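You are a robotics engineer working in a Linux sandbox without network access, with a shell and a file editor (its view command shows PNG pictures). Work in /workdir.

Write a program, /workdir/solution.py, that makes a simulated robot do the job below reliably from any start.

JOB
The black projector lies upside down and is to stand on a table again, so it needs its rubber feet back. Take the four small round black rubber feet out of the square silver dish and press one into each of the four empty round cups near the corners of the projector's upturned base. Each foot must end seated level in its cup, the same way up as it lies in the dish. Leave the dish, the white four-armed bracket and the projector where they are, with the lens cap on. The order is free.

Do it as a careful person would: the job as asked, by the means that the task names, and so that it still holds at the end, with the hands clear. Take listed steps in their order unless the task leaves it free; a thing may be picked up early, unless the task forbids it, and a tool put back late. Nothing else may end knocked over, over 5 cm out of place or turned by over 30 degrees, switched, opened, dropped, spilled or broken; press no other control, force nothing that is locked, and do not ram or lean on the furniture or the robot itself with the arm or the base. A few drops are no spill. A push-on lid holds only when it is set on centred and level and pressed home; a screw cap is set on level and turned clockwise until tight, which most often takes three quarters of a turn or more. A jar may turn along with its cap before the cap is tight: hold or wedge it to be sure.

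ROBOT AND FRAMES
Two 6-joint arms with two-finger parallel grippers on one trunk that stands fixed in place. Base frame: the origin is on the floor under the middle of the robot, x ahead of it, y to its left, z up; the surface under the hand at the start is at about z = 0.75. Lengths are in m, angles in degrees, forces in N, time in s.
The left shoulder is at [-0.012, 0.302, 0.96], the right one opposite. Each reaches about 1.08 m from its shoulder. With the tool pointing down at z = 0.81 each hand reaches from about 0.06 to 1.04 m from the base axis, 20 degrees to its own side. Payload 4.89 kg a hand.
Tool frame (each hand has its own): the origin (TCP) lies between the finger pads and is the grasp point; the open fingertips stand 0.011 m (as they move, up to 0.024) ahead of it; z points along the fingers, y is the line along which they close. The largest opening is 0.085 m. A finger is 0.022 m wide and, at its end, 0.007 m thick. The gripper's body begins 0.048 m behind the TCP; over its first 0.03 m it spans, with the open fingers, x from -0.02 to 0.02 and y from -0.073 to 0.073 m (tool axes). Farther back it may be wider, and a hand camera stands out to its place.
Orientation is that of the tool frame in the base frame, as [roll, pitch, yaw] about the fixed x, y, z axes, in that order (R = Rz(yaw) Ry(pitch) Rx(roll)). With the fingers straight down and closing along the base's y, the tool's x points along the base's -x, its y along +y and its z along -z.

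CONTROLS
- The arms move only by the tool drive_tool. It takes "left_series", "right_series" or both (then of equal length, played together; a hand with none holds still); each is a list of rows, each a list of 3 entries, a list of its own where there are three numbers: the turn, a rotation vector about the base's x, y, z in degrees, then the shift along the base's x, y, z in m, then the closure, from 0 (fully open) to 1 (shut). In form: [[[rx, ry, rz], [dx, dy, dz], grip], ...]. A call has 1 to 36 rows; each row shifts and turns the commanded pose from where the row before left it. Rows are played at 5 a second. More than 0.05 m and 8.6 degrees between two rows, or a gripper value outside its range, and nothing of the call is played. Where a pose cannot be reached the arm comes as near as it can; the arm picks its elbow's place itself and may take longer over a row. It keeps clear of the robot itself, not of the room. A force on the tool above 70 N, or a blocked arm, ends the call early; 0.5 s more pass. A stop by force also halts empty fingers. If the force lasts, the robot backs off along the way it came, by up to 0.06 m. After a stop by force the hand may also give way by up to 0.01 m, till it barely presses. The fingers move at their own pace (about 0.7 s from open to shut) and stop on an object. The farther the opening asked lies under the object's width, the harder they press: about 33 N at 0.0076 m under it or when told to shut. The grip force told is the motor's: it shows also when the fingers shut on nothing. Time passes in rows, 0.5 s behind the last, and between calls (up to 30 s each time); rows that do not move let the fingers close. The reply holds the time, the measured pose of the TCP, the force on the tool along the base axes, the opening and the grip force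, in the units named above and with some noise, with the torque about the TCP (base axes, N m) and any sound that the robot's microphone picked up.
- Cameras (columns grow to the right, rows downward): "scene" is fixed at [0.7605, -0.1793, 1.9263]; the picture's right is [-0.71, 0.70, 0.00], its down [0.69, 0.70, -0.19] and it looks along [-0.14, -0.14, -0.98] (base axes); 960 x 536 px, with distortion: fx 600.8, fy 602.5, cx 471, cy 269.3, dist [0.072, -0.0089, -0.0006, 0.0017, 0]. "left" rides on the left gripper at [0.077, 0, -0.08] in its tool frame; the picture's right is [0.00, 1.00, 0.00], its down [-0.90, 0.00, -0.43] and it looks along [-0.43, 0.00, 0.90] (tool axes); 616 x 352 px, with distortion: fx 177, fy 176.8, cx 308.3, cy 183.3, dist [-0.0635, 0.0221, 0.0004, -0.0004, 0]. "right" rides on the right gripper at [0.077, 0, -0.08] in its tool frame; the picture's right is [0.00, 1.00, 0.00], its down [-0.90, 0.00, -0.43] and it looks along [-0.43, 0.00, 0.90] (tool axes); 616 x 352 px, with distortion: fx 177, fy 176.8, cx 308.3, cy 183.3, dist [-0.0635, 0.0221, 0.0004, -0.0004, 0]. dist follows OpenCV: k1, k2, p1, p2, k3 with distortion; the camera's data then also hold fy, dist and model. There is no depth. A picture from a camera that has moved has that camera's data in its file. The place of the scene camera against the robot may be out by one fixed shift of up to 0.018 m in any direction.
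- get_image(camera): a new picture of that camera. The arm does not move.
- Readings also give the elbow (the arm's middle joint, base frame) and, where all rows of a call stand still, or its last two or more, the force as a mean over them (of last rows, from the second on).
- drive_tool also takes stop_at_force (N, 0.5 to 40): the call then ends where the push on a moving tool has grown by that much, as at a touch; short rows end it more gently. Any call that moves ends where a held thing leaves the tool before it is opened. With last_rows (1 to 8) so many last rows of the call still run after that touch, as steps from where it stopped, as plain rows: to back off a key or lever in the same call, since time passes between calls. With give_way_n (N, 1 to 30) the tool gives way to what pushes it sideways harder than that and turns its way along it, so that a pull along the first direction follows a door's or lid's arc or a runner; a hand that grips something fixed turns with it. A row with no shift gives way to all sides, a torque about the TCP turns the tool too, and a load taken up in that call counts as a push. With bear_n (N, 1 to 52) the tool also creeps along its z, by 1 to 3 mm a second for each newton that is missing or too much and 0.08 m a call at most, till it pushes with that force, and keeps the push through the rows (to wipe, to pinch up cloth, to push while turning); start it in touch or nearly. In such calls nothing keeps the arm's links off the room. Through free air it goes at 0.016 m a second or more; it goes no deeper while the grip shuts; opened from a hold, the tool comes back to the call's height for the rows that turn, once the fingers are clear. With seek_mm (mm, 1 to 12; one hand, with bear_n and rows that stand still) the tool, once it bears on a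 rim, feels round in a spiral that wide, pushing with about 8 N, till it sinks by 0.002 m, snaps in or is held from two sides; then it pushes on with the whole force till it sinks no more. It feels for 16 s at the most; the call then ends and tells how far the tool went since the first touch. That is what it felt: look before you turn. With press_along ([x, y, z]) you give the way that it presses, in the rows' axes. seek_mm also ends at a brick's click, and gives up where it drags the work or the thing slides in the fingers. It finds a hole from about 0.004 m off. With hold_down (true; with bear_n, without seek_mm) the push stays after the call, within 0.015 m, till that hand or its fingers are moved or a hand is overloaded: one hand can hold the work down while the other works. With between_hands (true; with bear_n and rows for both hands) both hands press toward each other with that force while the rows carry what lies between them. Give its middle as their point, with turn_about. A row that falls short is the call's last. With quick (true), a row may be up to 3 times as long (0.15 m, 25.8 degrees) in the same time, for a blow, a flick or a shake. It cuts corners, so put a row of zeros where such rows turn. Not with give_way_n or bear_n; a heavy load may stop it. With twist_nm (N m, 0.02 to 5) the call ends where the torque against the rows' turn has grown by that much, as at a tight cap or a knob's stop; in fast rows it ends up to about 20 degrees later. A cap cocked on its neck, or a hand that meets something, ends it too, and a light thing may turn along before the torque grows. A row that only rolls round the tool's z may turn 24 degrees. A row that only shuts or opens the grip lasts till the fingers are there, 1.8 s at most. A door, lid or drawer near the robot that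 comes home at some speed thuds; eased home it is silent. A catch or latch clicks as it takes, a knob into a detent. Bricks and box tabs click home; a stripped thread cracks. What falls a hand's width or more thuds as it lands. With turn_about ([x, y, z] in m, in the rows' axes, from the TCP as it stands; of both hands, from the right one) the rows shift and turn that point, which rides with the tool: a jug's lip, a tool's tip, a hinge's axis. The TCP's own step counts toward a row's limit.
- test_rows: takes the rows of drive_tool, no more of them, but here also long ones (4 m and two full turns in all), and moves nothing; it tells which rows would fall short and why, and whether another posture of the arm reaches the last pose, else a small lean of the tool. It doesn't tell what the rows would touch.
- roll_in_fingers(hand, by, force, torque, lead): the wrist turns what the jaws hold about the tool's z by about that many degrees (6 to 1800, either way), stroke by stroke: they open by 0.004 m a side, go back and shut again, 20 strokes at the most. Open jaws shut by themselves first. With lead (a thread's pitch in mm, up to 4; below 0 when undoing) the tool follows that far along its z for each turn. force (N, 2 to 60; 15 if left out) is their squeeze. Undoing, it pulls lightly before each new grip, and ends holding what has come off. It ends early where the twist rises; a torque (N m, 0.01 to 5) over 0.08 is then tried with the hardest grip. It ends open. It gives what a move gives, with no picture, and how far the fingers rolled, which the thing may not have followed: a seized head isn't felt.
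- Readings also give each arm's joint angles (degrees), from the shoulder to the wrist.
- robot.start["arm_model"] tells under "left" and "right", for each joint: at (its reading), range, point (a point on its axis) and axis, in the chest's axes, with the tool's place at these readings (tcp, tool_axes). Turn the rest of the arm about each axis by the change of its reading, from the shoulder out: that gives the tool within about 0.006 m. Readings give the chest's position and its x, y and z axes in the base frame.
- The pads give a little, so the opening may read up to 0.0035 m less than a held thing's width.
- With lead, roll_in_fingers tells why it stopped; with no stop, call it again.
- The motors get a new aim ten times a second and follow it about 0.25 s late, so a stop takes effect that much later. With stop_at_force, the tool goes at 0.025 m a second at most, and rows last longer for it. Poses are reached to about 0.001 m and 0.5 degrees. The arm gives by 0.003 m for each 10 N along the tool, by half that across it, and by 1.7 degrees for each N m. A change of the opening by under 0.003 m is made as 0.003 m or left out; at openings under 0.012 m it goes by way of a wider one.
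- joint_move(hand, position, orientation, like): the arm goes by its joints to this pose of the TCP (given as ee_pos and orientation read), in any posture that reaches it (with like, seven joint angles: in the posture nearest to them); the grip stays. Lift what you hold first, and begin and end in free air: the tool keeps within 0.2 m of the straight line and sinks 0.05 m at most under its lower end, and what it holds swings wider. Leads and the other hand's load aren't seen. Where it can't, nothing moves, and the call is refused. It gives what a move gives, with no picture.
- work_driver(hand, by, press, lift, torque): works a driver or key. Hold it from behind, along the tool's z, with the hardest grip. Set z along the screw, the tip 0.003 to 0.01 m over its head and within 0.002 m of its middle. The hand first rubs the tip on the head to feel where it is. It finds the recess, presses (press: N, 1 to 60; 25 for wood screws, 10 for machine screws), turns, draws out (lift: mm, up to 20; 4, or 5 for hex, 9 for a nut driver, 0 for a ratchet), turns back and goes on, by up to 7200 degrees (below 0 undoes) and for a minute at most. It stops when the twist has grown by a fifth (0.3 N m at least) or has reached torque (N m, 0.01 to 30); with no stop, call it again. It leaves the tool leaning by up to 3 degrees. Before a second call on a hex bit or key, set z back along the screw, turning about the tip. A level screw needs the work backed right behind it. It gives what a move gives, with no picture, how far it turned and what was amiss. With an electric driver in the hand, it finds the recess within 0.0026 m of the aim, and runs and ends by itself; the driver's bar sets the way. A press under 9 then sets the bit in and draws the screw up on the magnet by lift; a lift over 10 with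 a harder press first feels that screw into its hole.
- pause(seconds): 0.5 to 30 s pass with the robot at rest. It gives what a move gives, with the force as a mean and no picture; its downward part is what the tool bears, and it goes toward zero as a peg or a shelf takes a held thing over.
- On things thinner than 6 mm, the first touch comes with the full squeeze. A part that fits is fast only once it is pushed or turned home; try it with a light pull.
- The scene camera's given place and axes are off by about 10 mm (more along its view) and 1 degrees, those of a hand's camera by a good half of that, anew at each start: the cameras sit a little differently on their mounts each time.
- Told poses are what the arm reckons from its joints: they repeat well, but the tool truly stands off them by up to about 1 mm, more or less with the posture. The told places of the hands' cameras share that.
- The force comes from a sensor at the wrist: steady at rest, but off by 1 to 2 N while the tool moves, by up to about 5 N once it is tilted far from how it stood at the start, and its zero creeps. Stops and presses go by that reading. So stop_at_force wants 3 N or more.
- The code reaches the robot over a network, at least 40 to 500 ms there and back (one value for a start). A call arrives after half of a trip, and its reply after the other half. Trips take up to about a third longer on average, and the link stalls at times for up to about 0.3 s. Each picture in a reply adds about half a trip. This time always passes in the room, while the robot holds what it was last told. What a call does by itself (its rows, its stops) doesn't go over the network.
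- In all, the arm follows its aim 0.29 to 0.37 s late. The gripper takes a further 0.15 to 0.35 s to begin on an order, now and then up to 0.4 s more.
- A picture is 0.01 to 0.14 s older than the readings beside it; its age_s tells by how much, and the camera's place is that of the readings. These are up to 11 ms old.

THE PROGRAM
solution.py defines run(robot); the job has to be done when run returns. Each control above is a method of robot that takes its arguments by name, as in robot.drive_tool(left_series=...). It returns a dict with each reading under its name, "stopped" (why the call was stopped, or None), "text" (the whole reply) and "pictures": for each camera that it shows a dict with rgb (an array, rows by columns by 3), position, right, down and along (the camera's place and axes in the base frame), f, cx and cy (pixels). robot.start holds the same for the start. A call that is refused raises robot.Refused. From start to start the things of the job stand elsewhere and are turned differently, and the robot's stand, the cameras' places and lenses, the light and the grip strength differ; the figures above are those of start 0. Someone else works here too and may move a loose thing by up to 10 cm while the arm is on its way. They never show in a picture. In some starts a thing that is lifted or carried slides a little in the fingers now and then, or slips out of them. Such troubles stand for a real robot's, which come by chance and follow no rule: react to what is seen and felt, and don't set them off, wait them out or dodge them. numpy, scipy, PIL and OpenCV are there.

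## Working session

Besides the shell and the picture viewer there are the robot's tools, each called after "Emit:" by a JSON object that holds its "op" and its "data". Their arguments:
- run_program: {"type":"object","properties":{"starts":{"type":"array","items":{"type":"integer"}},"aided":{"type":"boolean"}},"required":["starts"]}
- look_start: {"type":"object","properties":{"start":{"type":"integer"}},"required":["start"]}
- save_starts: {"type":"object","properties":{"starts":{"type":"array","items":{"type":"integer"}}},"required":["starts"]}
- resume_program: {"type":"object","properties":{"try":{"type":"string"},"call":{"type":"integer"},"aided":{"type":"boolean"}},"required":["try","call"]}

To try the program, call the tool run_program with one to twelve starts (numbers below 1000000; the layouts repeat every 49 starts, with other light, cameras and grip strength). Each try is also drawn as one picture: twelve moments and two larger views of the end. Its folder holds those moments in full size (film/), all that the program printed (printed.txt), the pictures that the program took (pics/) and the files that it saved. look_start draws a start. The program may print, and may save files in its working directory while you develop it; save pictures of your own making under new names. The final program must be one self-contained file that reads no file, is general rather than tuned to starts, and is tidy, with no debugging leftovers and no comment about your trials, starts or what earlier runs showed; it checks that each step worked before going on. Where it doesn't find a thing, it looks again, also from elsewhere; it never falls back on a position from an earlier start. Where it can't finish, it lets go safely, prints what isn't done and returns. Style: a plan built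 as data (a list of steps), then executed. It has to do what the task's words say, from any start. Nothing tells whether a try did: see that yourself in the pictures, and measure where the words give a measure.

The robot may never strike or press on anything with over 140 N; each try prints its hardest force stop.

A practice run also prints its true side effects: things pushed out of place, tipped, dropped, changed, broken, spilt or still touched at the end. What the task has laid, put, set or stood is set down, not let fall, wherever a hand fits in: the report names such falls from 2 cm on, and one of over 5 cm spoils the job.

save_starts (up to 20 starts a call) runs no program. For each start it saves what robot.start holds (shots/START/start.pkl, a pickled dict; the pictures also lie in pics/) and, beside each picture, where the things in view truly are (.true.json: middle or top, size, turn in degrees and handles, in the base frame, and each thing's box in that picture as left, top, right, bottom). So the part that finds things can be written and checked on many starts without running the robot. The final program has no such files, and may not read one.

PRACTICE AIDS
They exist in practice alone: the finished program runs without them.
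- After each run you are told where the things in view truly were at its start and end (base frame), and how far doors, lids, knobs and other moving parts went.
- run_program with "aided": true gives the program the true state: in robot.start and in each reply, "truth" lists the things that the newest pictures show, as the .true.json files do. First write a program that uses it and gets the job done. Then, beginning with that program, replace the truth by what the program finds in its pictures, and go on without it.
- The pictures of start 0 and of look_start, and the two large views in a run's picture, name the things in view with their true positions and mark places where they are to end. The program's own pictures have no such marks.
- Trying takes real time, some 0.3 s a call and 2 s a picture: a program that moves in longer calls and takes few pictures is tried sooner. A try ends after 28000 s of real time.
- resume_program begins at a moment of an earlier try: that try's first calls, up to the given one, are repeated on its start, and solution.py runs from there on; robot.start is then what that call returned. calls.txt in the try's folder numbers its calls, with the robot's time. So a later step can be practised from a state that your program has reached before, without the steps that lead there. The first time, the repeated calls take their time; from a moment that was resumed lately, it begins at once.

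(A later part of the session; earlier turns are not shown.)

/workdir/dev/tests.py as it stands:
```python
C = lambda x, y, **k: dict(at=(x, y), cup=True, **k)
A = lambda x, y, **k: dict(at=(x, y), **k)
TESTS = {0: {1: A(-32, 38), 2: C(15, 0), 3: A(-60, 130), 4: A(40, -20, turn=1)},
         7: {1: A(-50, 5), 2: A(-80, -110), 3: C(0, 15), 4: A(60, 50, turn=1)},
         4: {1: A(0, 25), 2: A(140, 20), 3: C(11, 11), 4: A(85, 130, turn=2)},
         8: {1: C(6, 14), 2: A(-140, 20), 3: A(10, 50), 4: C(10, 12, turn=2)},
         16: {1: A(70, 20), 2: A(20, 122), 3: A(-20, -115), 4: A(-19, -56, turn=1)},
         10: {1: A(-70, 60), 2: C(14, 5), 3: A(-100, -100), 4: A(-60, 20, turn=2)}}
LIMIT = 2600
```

```bash
cd /workdir; wc -l dev/p*_*.py; cat dev/build.sh; cat dev/p1_see.py
```

```text
   402 dev/p1_see.py
   233 dev/p1_v2.py
   382 dev/p1_v4.py
   397 dev/p1_v5.py
   398 dev/p1_v6.py
   236 dev/p2_arm.py
   171 dev/p2_v2.py
   223 dev/p2_v3.py
   222 dev/p2_v4.py
   230 dev/p2_v5.py
   234 dev/p2_v6.py
   777 dev/p3_job.py
   300 dev/p3_v1.py
   354 dev/p3_v2.py
   585 dev/p3_v3.py
   670 dev/p3_v4.py
   712 dev/p3_v5.py
   718 dev/p3_v6.py
  7244 total
#!/bin/bash
# build.sh dev | final
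cd /workdir/dev
if [ "$1" = final ]; then cat p1_see.py p2_arm.py p3_job.py | grep -v '#dbg$' > ../solution.py
else cat p1_see.py p2_arm.py p3_job.py keys.py tests.py hook.py > ../solution.py; fi
cat p1_see.py p2_arm.py p3_job.py keys.py tests.py hook.py > /tmp/sol.py
python3 -m py_compile ../solution.py && wc -l ../solution.py
"""Puts the four rubber feet from the silver dish into the cups of the upturned projector.

A foot is pinched with the lower corners of the fingertips while the tool leans, so that the hand
camera looks straight down on it and the far cups are within reach. Lengths are in m, angles in degrees.
"""
import collections
import itertools

import cv2
import numpy as np
from scipy.linalg import null_space
from scipy.ndimage import gaussian_filter1d
from scipy.optimize import least_squares
from scipy.spatial.transform import Rotation

UP = np.array([0.0, 0.0, 1.0])

# Heights in the base frame.
TABLE = 0.75
DISH_FLOOR = 0.7538
DISH_RIM = 0.762
HOUSING = 0.847
BASE = 0.8586
CUP_FLOOR = 0.865
CUP_RIM = 0.868
PROJECTOR_TOP = 0.87

# Sizes of the things.
FOOT_RADIUS = 0.005
FOOT_HEIGHT = 0.005
BRASS_RADIUS = 0.00345
CUP_RADIUS = 0.0062
DISH_HALF = 0.045
DISH_WALL = (0.037, 0.044)  # where it begins and ends to rise, from the middle

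# The projector's base in its own axes: the cups, and the white stickers with their areas.
CUPS = {"lens side rear": (0.1145, 0.096), "lens side front": (0.1145, -0.0628),
        "vent side rear": (-0.1145, 0.096), "vent side front": (-0.1145, -0.0628)}
STICKERS = np.array([[0.002, 0.0521], [0.0039, 0.0851], [0.0908, 0.1035], [-0.0084, -0.0709]])
STICKER_AREAS = np.array([5.6e-4, 1.3e-4, 1.3e-4, 2.4e-4])
ROUND_STICKERS = STICKERS[1:3]
# Its parts as rectangles, each a middle and half sizes: its outline, its flat base, and what stands above that.
OUTLINE = (((0.0, 0.0), (0.152, 0.139)), ((0.082, -0.11), (0.046, 0.053)))
FLAT_BASE = (((0.0, 0.017), (0.1255, 0.096)), ((0.0125, 0.12), (0.045, 0.012)))
HUMPS = (((0.082, -0.1), (0.024, 0.047)), ((0.082, -0.128), (0.04, 0.035)), ((0.016, -0.096), (0.01, 0.01)))
# The levels on which a foot may come to rest. The housing slopes down toward the front.
FLOORS = np.array([TABLE, DISH_FLOOR, HOUSING - 0.003, HOUSING, BASE])
# The ways in which the axis of a foot on its edge may point.
EDGE_AXES = np.array([[np.cos(turn), np.sin(turn), 0.0] for turn in np.radians(range(0, 180, 15))])

# Colour weights under which the inside of a disc is higher than what is round it.
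DARK = (-1 / 3, -1 / 3, -1 / 3)
BRASS = (0.8, 0.6, -0.4)


class Trouble(Exception):
    """A step did not work."""


def about_z(angle):
    return Rotation.from_euler("z", angle, degrees=True).as_matrix()


def at_height(point, z):
    return np.array([point[0], point[1], z])


def apart(a, b):
    return float(np.hypot(a[0] - b[0], a[1] - b[1]))


def outside(local, boxes):
    """How far points lie outside some rectangles."""
    return np.min([np.linalg.norm(np.maximum(np.abs(local - middle) - half, 0), axis=-1) for middle, half in boxes], 0)


def to_nearest(local, spots):
    return np.min([np.linalg.norm(local - spot, axis=-1) for spot in spots], 0)


def projector_height(local):
    """The height of the upturned projector at points within its outline."""
    housing = HOUSING + 0.085 * np.minimum(local[..., 1] + 0.09, 0)
    is_high = (to_nearest(local, CUPS.values()) < 0.009) | (outside(local, HUMPS) == 0)
    return np.where(is_high, PROJECTOR_TOP, np.maximum(BASE - 1.2 * outside(local, FLAT_BASE), housing))


def floor_under(height):
    return FLOORS[np.maximum(np.searchsorted(FLOORS, height + 0.0015) - 1, 0)]


class Place:
    """Where a thing lies on the table and how it is turned."""

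    def __init__(self, xy, yaw):
        self.xy, self.yaw = np.array(xy[:2], float), float(yaw)
        self.axes = about_z(yaw)[:2, :2]

    def point(self, local, z):
        return at_height(self.xy + self.axes @ local, z)

    def local(self, points):
        return (np.asarray(points)[..., :2] - self.xy) @ self.axes


def beside(projector, points):
    return outside(projector.local(points), OUTLINE)


# ---------------------------------------------------------------- seeing

class View:
    """A picture with its camera. A hand camera has a mount, which corrects its place and axes."""

    def __init__(self, picture, mount=None):
        self.picture, self.on_hand = picture, mount is not None
        self.rgb = picture["rgb"].astype(np.float32)
        self.mounted(mount if self.on_hand else np.zeros(6))

    def mounted(self, mount):
        axes = np.column_stack([self.picture[key] for key in ("right", "down", "along")])
        self.position = np.array(self.picture["position"]) + axes @ mount[:3]
        self.axes = axes @ Rotation.from_rotvec(mount[3:]).as_matrix()
        return self

    def project(self, points):
        camera = self.picture
        seen = (np.asarray(points, float) - self.position) @ self.axes
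        x, y = np.moveaxis(seen[..., :2] / np.maximum(seen[..., 2:], 1e-3), -1, 0)
        k1, k2, p1, p2, k3 = camera["dist"]
        r2 = np.minimum(x * x + y * y, 5.0)
        gain = 1 + r2 * (k1 + r2 * (k2 + r2 * k3))
        column = camera["f"] * (x * gain + 2 * p1 * x * y + p2 * (r2 + 2 * x * x)) + camera["cx"]
        row = camera["fy"] * (y * gain + p1 * (r2 + 2 * y * y) + 2 * p2 * x * y) + camera["cy"]
        return np.stack([column, row], -1)

    def shows(self, points):
        """Which points are within the picture and not behind the hand."""
        pixels = self.project(points)
        x, y = np.moveaxis((pixels - [self.picture["cx"], self.picture["cy"]]) / self.picture["f"], -1, 0)
        behind_hand = self.on_hand & (y > 0.07 + 0.65 * np.maximum(np.abs(x) - 0.2, 0))
        return np.all((pixels > 0) & (pixels < self.rgb.shape[1::-1]), -1) & ~behind_hand

    def sample(self, points):
        pixels = self.project(points).astype(np.float32)
        return cv2.remap(self.rgb, pixels[..., 0], pixels[..., 1], cv2.INTER_CUBIC)

    def brightness(self, centre):
        """Of the middle of a foot."""
        spots = centre + np.array(list(itertools.product((-0.0015, 0, 0.0015), (-0.0015, 0, 0.0015), [0])))
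        return float(np.median(self.sample([spots]).mean(2)))

    def from_above(self, centre, half, cell):
        """A map of the level plane through centre: the points of its cells and their colours."""
        steps = np.arange(-round(half / cell), round(half / cell) + 1) * cell
        points = np.stack(np.meshgrid(steps, steps, [0.0], indexing="ij"), -1)[:, :, 0] + centre
        return points, self.sample(points)


def lightness(colours):
    return np.log(np.clip(colours, 0, 255) + 20)


def disc(diameter):
    size = int(diameter) // 2 * 2 + 1
    return cv2.getStructuringElement(cv2.MORPH_ELLIPSE, (size, size))


def peaks(values, reach, least):
    """Where a map is at its highest within reach, and over a least value."""
    return (values == cv2.dilate(values, disc(2 * reach))) & (values > least)


def fit_circle(view, centre, radius, weights, span=0.002, fixed=False):
    """Fits the edge of a level disc. Gives its centre, its radius and the share of edge found."""
    angles = np.radians(np.arange(0, 360, 7.5))
    rays = np.column_stack([np.cos(angles), np.sin(angles), 0 * angles])
    model = np.column_stack([rays[:, :2], np.ones(len(rays))])
    each, prior = np.arange(len(rays)), 30.0 if fixed else 0.01
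    centre, size = np.array(centre, float), radius
    for reach in (span, span, 0.0012, 0.0012):
        along = size + np.arange(-reach, reach + 1e-9, 1e-4)
        profiles = view.sample(centre + rays[:, None] * along[:, None]) @ np.float32(weights)
        fall = -gaussian_filter1d(profiles, 3, axis=1, order=1, mode="nearest")
        peak = np.argmax(fall[:, 1:-1], 1) + 1
        before, top, after = (fall[each, peak + k] for k in (-1, 0, 1))
        between = 0.5 * (before - after) / np.minimum(before - 2 * top + after, -1e-9)
        edge = along[peak] + 1e-4 * np.clip(between, -1, 1)
        weight = strength = np.clip(top / max(np.percentile(top, 60), 1e-6), 0, 1) ** 2
        for _ in range(8):
            fit = np.linalg.solve(model.T @ (model * weight[:, None]) + np.diag([1e-6, 1e-6, prior]),
                                  model.T @ (weight * edge) + [0, 0, prior * radius])
            miss = edge - model @ fit
            weight = strength / (1 + (miss / 0.0003) ** 2)
        centre[:2] += fit[:2]
        size = fit[2]
    return centre, size, np.mean((np.abs(miss) < 0.0004) & (strength > 0.15))


def white_spots(view, centre, half, cell):
    """Middles and areas of the white spots on dark ground at the height of the projector's base."""
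    points, colours = view.from_above(at_height(centre, BASE), half, cell)
    white = cv2.GaussianBlur(np.clip(colours, 0, 255).min(2), (0, 0), 0.001 / cell)
    ground = cv2.morphologyEx(white, cv2.MORPH_OPEN, np.ones((int(0.026 / cell) | 1,) * 2, np.uint8))
    rise = white - ground
    mask = (rise > 35) & (white > 1.5 * ground) & (rise > 0.5 * cv2.dilate(rise, disc(0.02 / cell)))
    mask = cv2.morphologyEx(mask.astype(np.uint8), cv2.MORPH_OPEN, disc(0.004 / cell))
    _, _, stats, middles = cv2.connectedComponentsWithStats(mask, connectivity=4)
    areas = stats[1:, cv2.CC_STAT_AREA] * cell ** 2
    spots = points[0, 0] + np.column_stack([middles[1:, ::-1] * cell, 0 * areas])
    keep = (areas > 0.5 * STICKER_AREAS.min()) & (areas < 2 * STICKER_AREAS.max()) & view.shows(spots)
    return spots[keep, :2], areas[keep]


def fit_place(local, seen):
    a, b = local - local.mean(0), seen - seen.mean(0)
    yaw = np.degrees(np.arctan2(np.sum(a[:, 0] * b[:, 1] - a[:, 1] * b[:, 0]), np.sum(a * b)))
    return Place(seen.mean(0) - about_z(yaw)[:2, :2] @ local.mean(0), yaw)


def looks_like_base(view, place, stickers):
    """Whether the stickers have plain dark ground round them, and none that should show is missing."""
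    ground = np.array([place.point(local, BASE) for local in itertools.product(
        (-0.1, -0.08, -0.06, -0.04, 0.04, 0.06, 0.08, 0.1), (-0.035, -0.01, 0.015, 0.04, 0.07))])
    ground = ground[view.shows(ground)]
    if len(ground) < 20:
        return False
    dark, light = (view.sample([points]).max(2) for points in (ground, [place.point(p, BASE) for p in STICKERS]))
    shown = view.shows([place.point(p, BASE) for p in STICKERS])
    return np.percentile(dark, 80) < 0.7 * np.median(light[0, stickers]) and light[0, shown].min() > 1.2 * np.median(dark)


def see_projector(view, centre, half):
    """The projector's place from at least three of its stickers, or None."""
    spots, areas = white_spots(view, centre, half + 0.14, 0.001 if half < 0.2 else 0.0015)
    alike = np.abs(np.log(areas / STICKER_AREAS[:, None])) < 0.65
    best, best_score = None, 0.0
    for i, j in itertools.combinations(range(len(STICKERS)), 2):
        length = apart(STICKERS[i], STICKERS[j])
        for a, b in itertools.product(np.flatnonzero(alike[i]), np.flatnonzero(alike[j])):
            if abs(apart(spots[a], spots[b]) - length) > 0.003 + 0.08 * length:
                continue
            place = fit_place(STICKERS[[i, j]], spots[[a, b]])
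            gaps = np.linalg.norm(place.local(spots) - STICKERS[:, None], axis=2) + ~alike
            found = gaps.min(1) < 0.009
            if found.sum() < 3:
                continue
            seen = spots[gaps.argmin(1)[found]]
            place = fit_place(STICKERS[found], seen)
            miss = np.linalg.norm(place.local(seen) - STICKERS[found], axis=1).max()
            score = found.sum() - miss / 0.01
            if miss < 0.002 * found.sum() and score > best_score and looks_like_base(view, place, found):
                best, best_score = place, score
    return best


def see_dish(view, centre, half, cell=0.002):
    """The place of the bright square that is most like the dish, or None."""
    points, colours = view.from_above(at_height(centre, DISH_FLOOR + 0.003), half + 0.07, cell)
    white = lightness(colours).min(2)
    white = cv2.morphologyEx(white, cv2.MORPH_CLOSE, disc(0.016 / cell))
    steps = np.arange(-round(0.08 / cell), round(0.08 / cell) + 1) * cell
    offsets = np.stack(np.meshgrid(steps, steps, indexing="ij"), -1)
    within = np.abs(points - points.mean((0, 1))).max(2) <= half
    best, best_score = None, 0.28
    for yaw in range(0, 90, 6):
        inner, outer = [], []
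        for turn in (0, 90, 180, 270):
            x, y = np.moveaxis(Place((0, 0), yaw + turn).local(offsets), -1, 0)
            for means, patch in ((inner, (np.minimum(x, y) > 0.018) & (np.maximum(x, y) < 0.042)),
                                 (outer, (np.abs(x - 0.053) < 0.006) & (np.abs(y) < 0.04))):
                means.append(cv2.filter2D(white, -1, np.float32(patch / patch.sum())))
        score = (np.min(inner, 0) + np.mean(inner, 0) - np.max(outer, 0) - np.mean(outer, 0)) / 2
        peak = np.unravel_index(np.argmax(np.where(within, score, -np.inf)), score.shape)
        if score[peak] > best_score:
            best, best_score = Place(points[peak], yaw), float(score[peak])
    dbg('  dish score', round(best_score, 2), tdish(best))  #dbg
    return best


def has_moved(dish, before, after):
    """Whether the dish's rim differs between two views from one pose."""
    (points, old), (_, new) = (view.from_above(dish.point((0, 0), DISH_RIM), 0.075, 0.001) for view in (before, after))
    rim = (np.abs(np.abs(dish.local(points)).max(2) - DISH_HALF) < 0.008) & before.shows(points)
    change = (lightness(new).min(2) - lightness(old).min(2))[rim]
    dbg('moved', rim.any() and np.mean(np.abs(change - np.median(change)) > 0.25).round(2))  #dbg
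    return rim.any() and np.mean(np.abs(change - np.median(change)) > 0.25) > 0.14


def see_feet(view, dish):
    """Centres of the feet that lie dark side up in the dish."""
    cell = 0.0005
    points, colours = view.from_above(dish.point((0, 0), DISH_FLOOR + FOOT_HEIGHT / 2), 0.075, cell)
    light = lightness(colours.mean(2))
    depth = cv2.GaussianBlur(cv2.morphologyEx(light, cv2.MORPH_BLACKHAT, disc(0.016 / cell)), (0, 0), 0.002 / cell)
    feet = []
    for guess in points[peaks(depth, 0.0045 / cell, 0.3) & (np.abs(dish.local(points)).max(2) < DISH_HALF + 0.003)]:
        centre, radius, share = fit_circle(view, guess, FOOT_RADIUS, DARK)
        if share > 0.7 and abs(radius / FOOT_RADIUS - 1) < 0.22 and all(apart(centre, f) > 0.007 for f in feet):
            feet.append(centre)
    return feet


def roundness(view, centre, half, cell):
    """For each point of a level plane, how well a foot's outline fits round it, be it light or dark."""
    points, colours = view.from_above(centre, half + 0.008, cell)
    light = cv2.GaussianBlur(lightness(colours), (0, 0), 0.0005 / cell)
    along, across = np.gradient(light, cell / 0.001, axis=(0, 1))
    steep = (along ** 2 + across ** 2).mean(2)
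    way = ((along + 1j * across) ** 2).mean(2) / (steep + 0.015 ** 2)
    steps = np.arange(-round(0.0075 / cell), round(0.0075 / cell) + 1) * cell
    offsets = steps[:, None] + 1j * steps
    ring, inner = (np.exp(-0.5 * ((np.abs(offsets) - radius) / 0.0006) ** 2) for radius in (FOOT_RADIUS, 0.002))
    ring, inner = ring / ring.sum(), inner / inner.sum()
    rays = ring * np.exp(2j * np.angle(offsets))
    fit = cv2.filter2D(way.real, -1, rays.real) + cv2.filter2D(way.imag, -1, rays.imag)
    plain = cv2.filter2D(steep, -1, inner) < cv2.filter2D(steep, -1, ring)
    rim = round(0.008 / cell)
    return points[rim:-rim, rim:-rim], (fit * plain * view.shows(points))[rim:-rim, rim:-rim]


def see_flat_feet(views, centre, half, relief, cell=0.0005):
    """Discs of a foot's size on which two views agree: the score and the centre of each."""
    ground = relief(views[0].from_above(centre, half, cell)[0])
    levels = floor_under(ground)
    for floor in np.unique(levels):
        (points, first), (_, second) = (roundness(view, at_height(centre, floor + 0.004), half, cell) for view in views)
        score = (first + second + np.minimum(first, second)) / 3
        score *= (levels == floor) & (np.abs(ground - floor) < 0.006)
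        best = peaks(score, 0.004 / cell, 0.3)
        for value, point, z in zip(score[best], points[best], ground[best]):
            yield value, at_height(point, z + FOOT_HEIGHT / 2), None


def silhouette(view, floor, axis):
    """The near face and the side of a foot on its edge, as they show in a millimetre map of the ground."""
    centre = floor + FOOT_RADIUS * UP
    axis = axis if axis @ (view.position - centre) > 0 else -axis
    turns = np.radians(range(0, 360, 15))
    rim = FOOT_RADIUS * np.column_stack([np.cos(turns), np.sin(turns)]) @ null_space([axis]).T
    rays = centre + np.vstack([rim + axis * FOOT_HEIGHT / 2, rim - axis * FOOT_HEIGHT / 2]) - view.position
    outline = (view.position - floor + rays * (floor[2] - view.position[2]) / rays[:, 2:])[:, 1::-1]
    face, whole = (cv2.fillConvexPoly(np.zeros((165, 165)), cv2.convexHull(np.int32(corners / 0.0002 + 82.5)), 1)
                   for corners in (outline[:len(rim)], outline))
    return [cv2.GaussianBlur(part, (0, 0), 4)[2::5, 2::5] for part in (face, whole - face)]


def ground_map(view, floor, half, relief):
    """A millimetre map of level ground: its points, its tints (which shadows change little), and where it shows."""
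    points, colours = view.from_above(floor, half, 0.001)
    rays = (view.position - points) / (view.position - points)[..., 2:]
    ground = view.shows(points) & (np.abs(relief(points) - floor[2]) < 0.002)
    for up in (0.005, 0.01, 0.05, 0.09):
        ground &= relief(points + rays * up) < floor[2] + up + 0.001
    light = lightness(colours.astype(float))
    return points, light - 0.7 * light.mean(2, keepdims=True), ground.astype(float)


def fit_foot_on_edge(views, floor, relief):
    """The score, place and axis of the foot on its edge that best explains the tints near a point of plain ground."""
    scores = []
    for view in views:
        points, tints, ground = ground_map(view, floor, 0.022, relief)
        patches = np.lib.stride_tricks.sliding_window_view(np.dstack([tints, ground]), (33, 33), (0, 1))
        for axis in EDGE_AXES if ground[16:-16, 16:-16].mean() > 0.5 else ():
            face, side = silhouette(view, floor, axis)
            window = cv2.dilate(face + side, disc(7)) > 0.5
            seen, shown = np.split(patches[..., window], [3], axis=2)
            model = np.array([face[window], side[window]])
            seen, model = ((values - (values * shown).sum(-1, keepdims=True) / (shown.sum(-1, keepdims=True) + 1e-6))
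                           * shown for values in (seen, model))
            overlap = model @ seen.swapaxes(2, 3)
            explained = overlap * np.linalg.solve(model @ model.swapaxes(2, 3) + 0.1 * np.eye(2), overlap)
            scores.append(explained.sum((2, 3)) / (np.square(seen).sum((2, 3)) + 0.002 * window.sum())
                          * np.minimum(1, shown.mean((2, 3)) / 0.8) ** 2)
    if not scores:
        return 0.0, floor, EDGE_AXES[0]
    score = np.reshape(scores, (-1, len(EDGE_AXES), 13, 13)).mean(0)
    axis, row, column = np.unravel_index(score.argmax(), score.shape)
    return score.max(), points[16 + row, 16 + column] + FOOT_HEIGHT / 2 * UP, EDGE_AXES[axis]


def see_feet_on_edge(views, centre, half, relief, floors):
    """What may be feet that stand on their edge on one of these floors."""
    for z, view in itertools.product(floors, views):
        points, tints, ground = ground_map(view, at_height(centre, z), half + 0.008, relief)
        spot, round_it = (cv2.GaussianBlur(tints * ground[..., None], (0, 0), blur)
                          / (cv2.GaussianBlur(ground, (0, 0), blur)[..., None] + 1e-6) for blur in (2.5, 8))
        mark = np.linalg.norm(spot - round_it, axis=2) * cv2.erode(ground, disc(4))
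        best = peaks(mark, 8, 0.03)
        for point in points[best][np.argsort(-mark[best])][:5]:
            yield fit_foot_on_edge(views, point, relief)


def see_changes(before, after, centre, half, cell):
    """Small spots of a level plane that differ between two views from one pose: the strength and the middle of each."""
    (points, old), (_, new) = (view.from_above(centre, half, cell) for view in (before, after))
    old, new = (cv2.GaussianBlur(lightness(colours), (0, 0), 0.0018 / cell) for colours in (old, new))
    change = np.maximum(new - cv2.dilate(old, disc(3)), cv2.erode(old, disc(3)) - new).mean(2)
    change = cv2.morphologyEx(np.maximum(change, 0), cv2.MORPH_TOPHAT, disc(0.02 / cell)) * after.shows(points)
    best = peaks(change, 0.012 / cell, 0.05)
    return zip(change[best], points[best])
```

```bash
cd /workdir; cat dev/p2_arm.py
```

```text
# ---------------------------------------------------------------- moving

CORNER = np.array([-0.011, 0.0, 0.0239])  # the fingertips' lower edge, in the tool frame
LEAN = 40.0
CLEAR_HEIGHT = 0.895
OPEN, AJAR, PINCH, SHUT = 0.78, 0.82, 0.93, 1.0
TOUCH_FORCE = 3.5

# Balls that cover the hand and its camera: x, y, z in the tool frame, and radius.
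HAND = np.array([[0, side * y, z, radius] for side in (-1, 1) for y, z, radius in (
    (0.010, 0.012, 0.014), (0.02, -0.01, 0.016), (0.04, -0.025, 0.02), (0.053, -0.055, 0.022), (0.05, -0.075, 0.024))]
    + [[0, 0, z, 0.045] for z in (-0.09, -0.14, -0.19)] + [[0.077, 0, -0.09, 0.035], [0.045, 0, -0.12, 0.03]])
# The ends and the backs of the open fingers and the underside of the hand, in the tool frame from the fingertips' edge.
UNDERSIDE = np.array([[max(along, 0), side * y, min(along, 0)] for along in np.arange(-0.028, 0.022, 0.004)
                      for side in (-1, 1) for y in (0.006, 0.011, 0.016)]
                     + list(itertools.product([-0.026], (-0.025, 0, 0.025), (-0.08, -0.095, -0.11))))


def attitude(heading, tilt):
    """Tool axes for fingers that point down and, by tilt, toward heading; the camera is on top."""
    ahead, tilt = about_z(heading)[:, 0], np.radians(tilt)
    z = np.sin(tilt) * ahead - np.cos(tilt) * UP
    x = np.cos(tilt) * ahead + np.sin(tilt) * UP
    return np.column_stack([x, np.cross(z, x), z])


class Arm:
    """One arm. Its pose is the place of the fingertips' lower edge, a heading and a tilt.

    Swing is the heading counted from the line out of the arm's base, toward the robot's middle.
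    """

    def __init__(self, robot, side):
        self.robot, self.side = robot, side
        self.sign = 1 if side == "right" else -1
        self.base = np.add(robot.start["chest position"], robot.start["arm_model"][side]["point"][0])
        self.reply, self.grip, self.parked = robot.start, OPEN, False
        self.load = None  # where a held foot is: ahead, aside and above the fingertips' edge
        self.way_back = None  # the pose from which a failed move began
        self.mount, self.calibrated = np.zeros(6), False
        self.pale = 255.0  # brighter than this, a foot shows its white side
        self.take_measured_pose()

    @property
    def pose(self):
        return self.point, self.heading, self.tilt

    def reading(self, name):
        return np.array(self.reply[f"{self.side}_{name}"])

    def measured_axes(self):
        return Rotation.from_euler("xyz", self.reading("orientation"), degrees=True).as_matrix()

    def measured(self):
        return self.reading("ee_pos") + self.measured_axes() @ CORNER

    def take_measured_pose(self):
        self.point, self.axes = self.measured(), self.measured_axes()
        self.heading = np.degrees(np.arctan2(self.axes[1, 1], self.axes[0, 1])) + 90
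        self.tilt = np.degrees(np.arctan2(self.axes[:, 2] @ about_z(self.heading)[:, 0], -self.axes[2, 2]))

    def bearing(self, point):
        return np.degrees(np.arctan2(point[1] - self.base[1], point[0] - self.base[0]))

    def heading_at(self, point, swing):
        return self.bearing(point) + self.sign * swing

    def swing_at(self, point, heading):
        return (self.sign * (heading - self.bearing(point)) + 30) % 360 - 30

    def posture(self, point, heading, tilt):
        """Elbow, wrist and roll angles at a pose, and the centres of the three wrist joints."""
        axes = attitude(heading, tilt)
        along = axes[:, 2]
        outer = point - axes @ CORNER - 0.242 * along - self.base
        turn = np.arctan2(outer[1], outer[0]) - self.sign * np.arcsin(min(1, 0.134 / np.hypot(*outer[:2])))
        across = np.array([-np.sin(turn), np.cos(turn), 0.0])
        link = np.cross(along, across)
        link /= np.linalg.norm(link)
        middle = outer - 0.1 * link
        inner = middle - self.sign * 0.134 * across
        elbow = np.arccos(np.clip((inner @ inner - 0.425 ** 2 - 0.392 ** 2) / (2 * 0.425 * 0.392), -1, 1))
        wrist = np.arccos(self.sign * along @ across)
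        roll = self.sign * np.arctan2(np.cross(-link, axes[:, 0]) @ along, -link @ axes[:, 0])
        return np.degrees([elbow, wrist, roll]), self.base + np.array([outer, middle, inner])

    def strain(self, point, heading, tilt):
        """Near 0 for an easy pose, over 1 for one at the end of the arm's reach or with its wrist on the table."""
        (elbow, wrist, roll), joints = self.posture(point, heading, tilt)
        return max(((90 - elbow) / 75) ** 3, ((elbow - 90) / 62) ** 3, ((wrist - 90) / 70) ** 4,
                   2.0 * (not -150 < roll < 171 or joints[:, 2].min() < TABLE + 0.08))

    def clearance(self, point, heading, tilt, projector):
        """How far the hand and the wrist stay from the projector."""
        axes = attitude(heading, tilt)
        centres = np.vstack([point + (HAND[:, :3] - CORNER) @ axes.T, self.posture(point, heading, tilt)[1]])
        radii = np.append(HAND[:, 3], [0.06] * 3)
        above = np.maximum(centres[:, 2] - PROJECTOR_TOP, 0)
        return float(np.min(np.hypot(beside(projector, centres), above) - radii))

    def line(self, start, end, pace):
        """The poses between two poses, at most a row apart."""
        points, _, tilts = zip(start, end)
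        swings = [self.swing_at(point, heading) for point, heading, _ in (start, end)]
        turn = abs(swings[1] - swings[0]) + abs(self.bearing(points[1]) - self.bearing(points[0]))
        count = int(np.ceil(max(1, np.linalg.norm(points[1] - points[0]) / pace - 1e-6,
                                np.hypot(turn, tilts[1] - tilts[0]) / min(6.0, 300 * pace))))
        for part in np.arange(1, count + 1) / count:
            point, swing, tilt = (first + part * (last - first) for first, last in (points, swings, tilts))
            yield point, self.heading_at(point, swing), tilt

    def path(self, start, end, pace):
        """The way between two poses. The hand rights itself for a turn in which leaning would overstretch the arm."""
        routes = [(start, end)]
        if abs(self.swing_at(*start[:2]) - self.swing_at(*end[:2])) > 25:
            routes += [(start, (*start[:2], lean), (*end[:2], lean), end) for lean in (LEAN, LEAN / 2, 0.0)]
        paths = [[pose for leg in zip(route, route[1:]) for pose in self.line(*leg, pace)] for route in routes]
        return min(paths, key=lambda poses: max(0.9, *(self.strain(*pose) for pose in poses)))

    def move(self, point=None, heading=None, tilt=None, grip=None, **options):
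        """Goes straight to a pose. What is left out stays as it is."""
        self.grip = self.grip if grip is None else grip
        if self.grip < PINCH:
            self.load = None
        return self.follow([[old if new is None else new for old, new in zip(self.pose, (point, heading, tilt))]], **options)

    def follow(self, stops, pace=0.04, rest=1, feel=False, yields=False):
        """Goes through poses without a halt. With feel it stops at a touch and tells whether there was one."""
        if self.strain(*stops[-1]) > 1.6 and not feel:
            raise Trouble(f"the {self.side} arm does not reach that far")
        start, poses = self.point, []
        self.way_back, self.parked = self.pose, False
        for first, last in zip([self.pose, *stops], stops):
            poses += self.path(first, last, pace)
        poses += poses[-1:] * rest
        for first in range(0, len(poses), 36):
            rows = []
            for there, self.heading, self.tilt in poses[first:first + 36]:
                axes = attitude(self.heading, self.tilt)
                rows.append([Rotation.from_matrix(axes @ self.axes.T).as_rotvec(degrees=True).round(6).tolist(),
                             (there - self.point - (axes - self.axes) @ CORNER).round(8).tolist(), self.grip])
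                self.point, self.axes = there, axes
            if self.play(rows, feel, yields):
                way = (self.point - start) / np.linalg.norm(self.point - start)
                self.point = start + way * ((self.measured() - start) @ way)
                break
        else:
            feel = False
        self.way_back = None
        return feel

    def play(self, rows, feel, yields):
        """Plays rows and checks that they went well. Tells whether they ended at a touch."""
        try:
            self.reply = self.robot.drive_tool(**{f"{self.side}_series": rows},
                                               **({"stop_at_force": TOUCH_FORCE} if feel else {}))
            fault = self.reply["stopped"]
        except self.robot.Refused as refusal:
            fault = str(refusal)
        if self.load is not None and not self.holds_foot():
            self.load, self.way_back, fault = None, None, "the foot slipped out of the fingers"
        elif feel and fault and "asked" in fault:
            return True
        elif not (fault or yields) and np.linalg.norm(self.measured() - self.point) > 0.008:
            fault = "it fell short of its aim"
        if fault:
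            dbg('STOP', self.reply['stopped'], mm(self.measured() - self.point), self.reading('width'))  #dbg
            self.take_measured_pose()
            raise Trouble(f"{self.side} arm: {fault}")
        return False

    def shift(self, ahead=0.0, aside=0.0, up=0.0, **options):
        return self.move(self.point + about_z(self.heading) @ [ahead, aside, up], **options)

    def eased(self, point, heading, tilt):
        """A pose with its tilt lessened as far as the arm's reach calls for."""
        return min(((point, heading, lean) for lean in np.linspace(tilt, 0, 9)), key=lambda pose: max(1.0, self.strain(*pose)))

    def rise(self, height=CLEAR_HEIGHT, rest=0, **options):
        if self.point[2] < height - 0.001:
            pose = at_height(self.point, height), self.heading, self.tilt
            self.move(*(self.eased(*pose) if self.load is None else pose), rest=rest, **options)

    def travel(self, point, heading, tilt):
        """Goes to a pose by way of a height that clears everything on the table."""
        self.rise()
        if point[2] < CLEAR_HEIGHT:
            self.move(*self.eased(at_height(point, CLEAR_HEIGHT), heading, tilt), rest=0)
        self.move(point, heading, tilt, pace=0.02 if point[2] < CLEAR_HEIGHT else 0.04)

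    def settle(self, goal, within=(0.00045, 0.00045, 0.0003)):
        """Comes down on a point again and again until the hand really stands there."""
        aim = np.array(goal, float)
        for gain in (1.0, 0.6, 0.6, *[0.4] * 7):
            self.move(aim + 0.003 * UP, rest=0)
            self.move(aim)
            miss = goal - self.measured()
            if np.all(np.abs(miss) < within):
                return
            aim = aim + gain * miss
        dbg('  unsettled', mm(miss))  #dbg

    def touch(self, depth):
        """Feels its way down. Gives the point of the touch."""
        if not self.shift(up=-depth, pace=0.001, rest=0, feel=True):
            raise Trouble("nothing was under the fingers")
        return self.measured()

    def bear_down(self, force):
        """From a touch, pushes straight down with a force and comes up again."""
        top, idle = self.point, self.reading("ft_force")[2] - TOUCH_FORCE / 2
        felt = 0.0
        while felt < force - 3 and top[2] - self.point[2] < 0.04:
            self.shift(up=-np.clip((force - felt) / 2800, 0.0015, 0.01), pace=0.003, rest=2, yields=True)
            felt = self.reading("ft_force")[2] - idle
        dbg('  pressed', round(felt, 1), self.reading('ft_force'))  #dbg
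        self.move(top + 0.004 * UP, pace=0.01)

    def release(self, grip=OPEN):
        self.move(grip=grip, rest=2)
        self.shift(up=0.014, pace=0.005, rest=0)

    def look(self):
        return View(self.robot.get_image(camera=self.side)["pictures"][self.side], self.mount)

    def holds_foot(self):
        return 0.0075 < self.reading("width") < 0.012

    def park(self):
        if not self.parked:
            rest = np.array([0.42, -0.6 * self.sign, 1.12])
            self.rise(1.0)
            self.move(rest, self.heading_at(rest, 150), 0.0)
            self.parked = True
```

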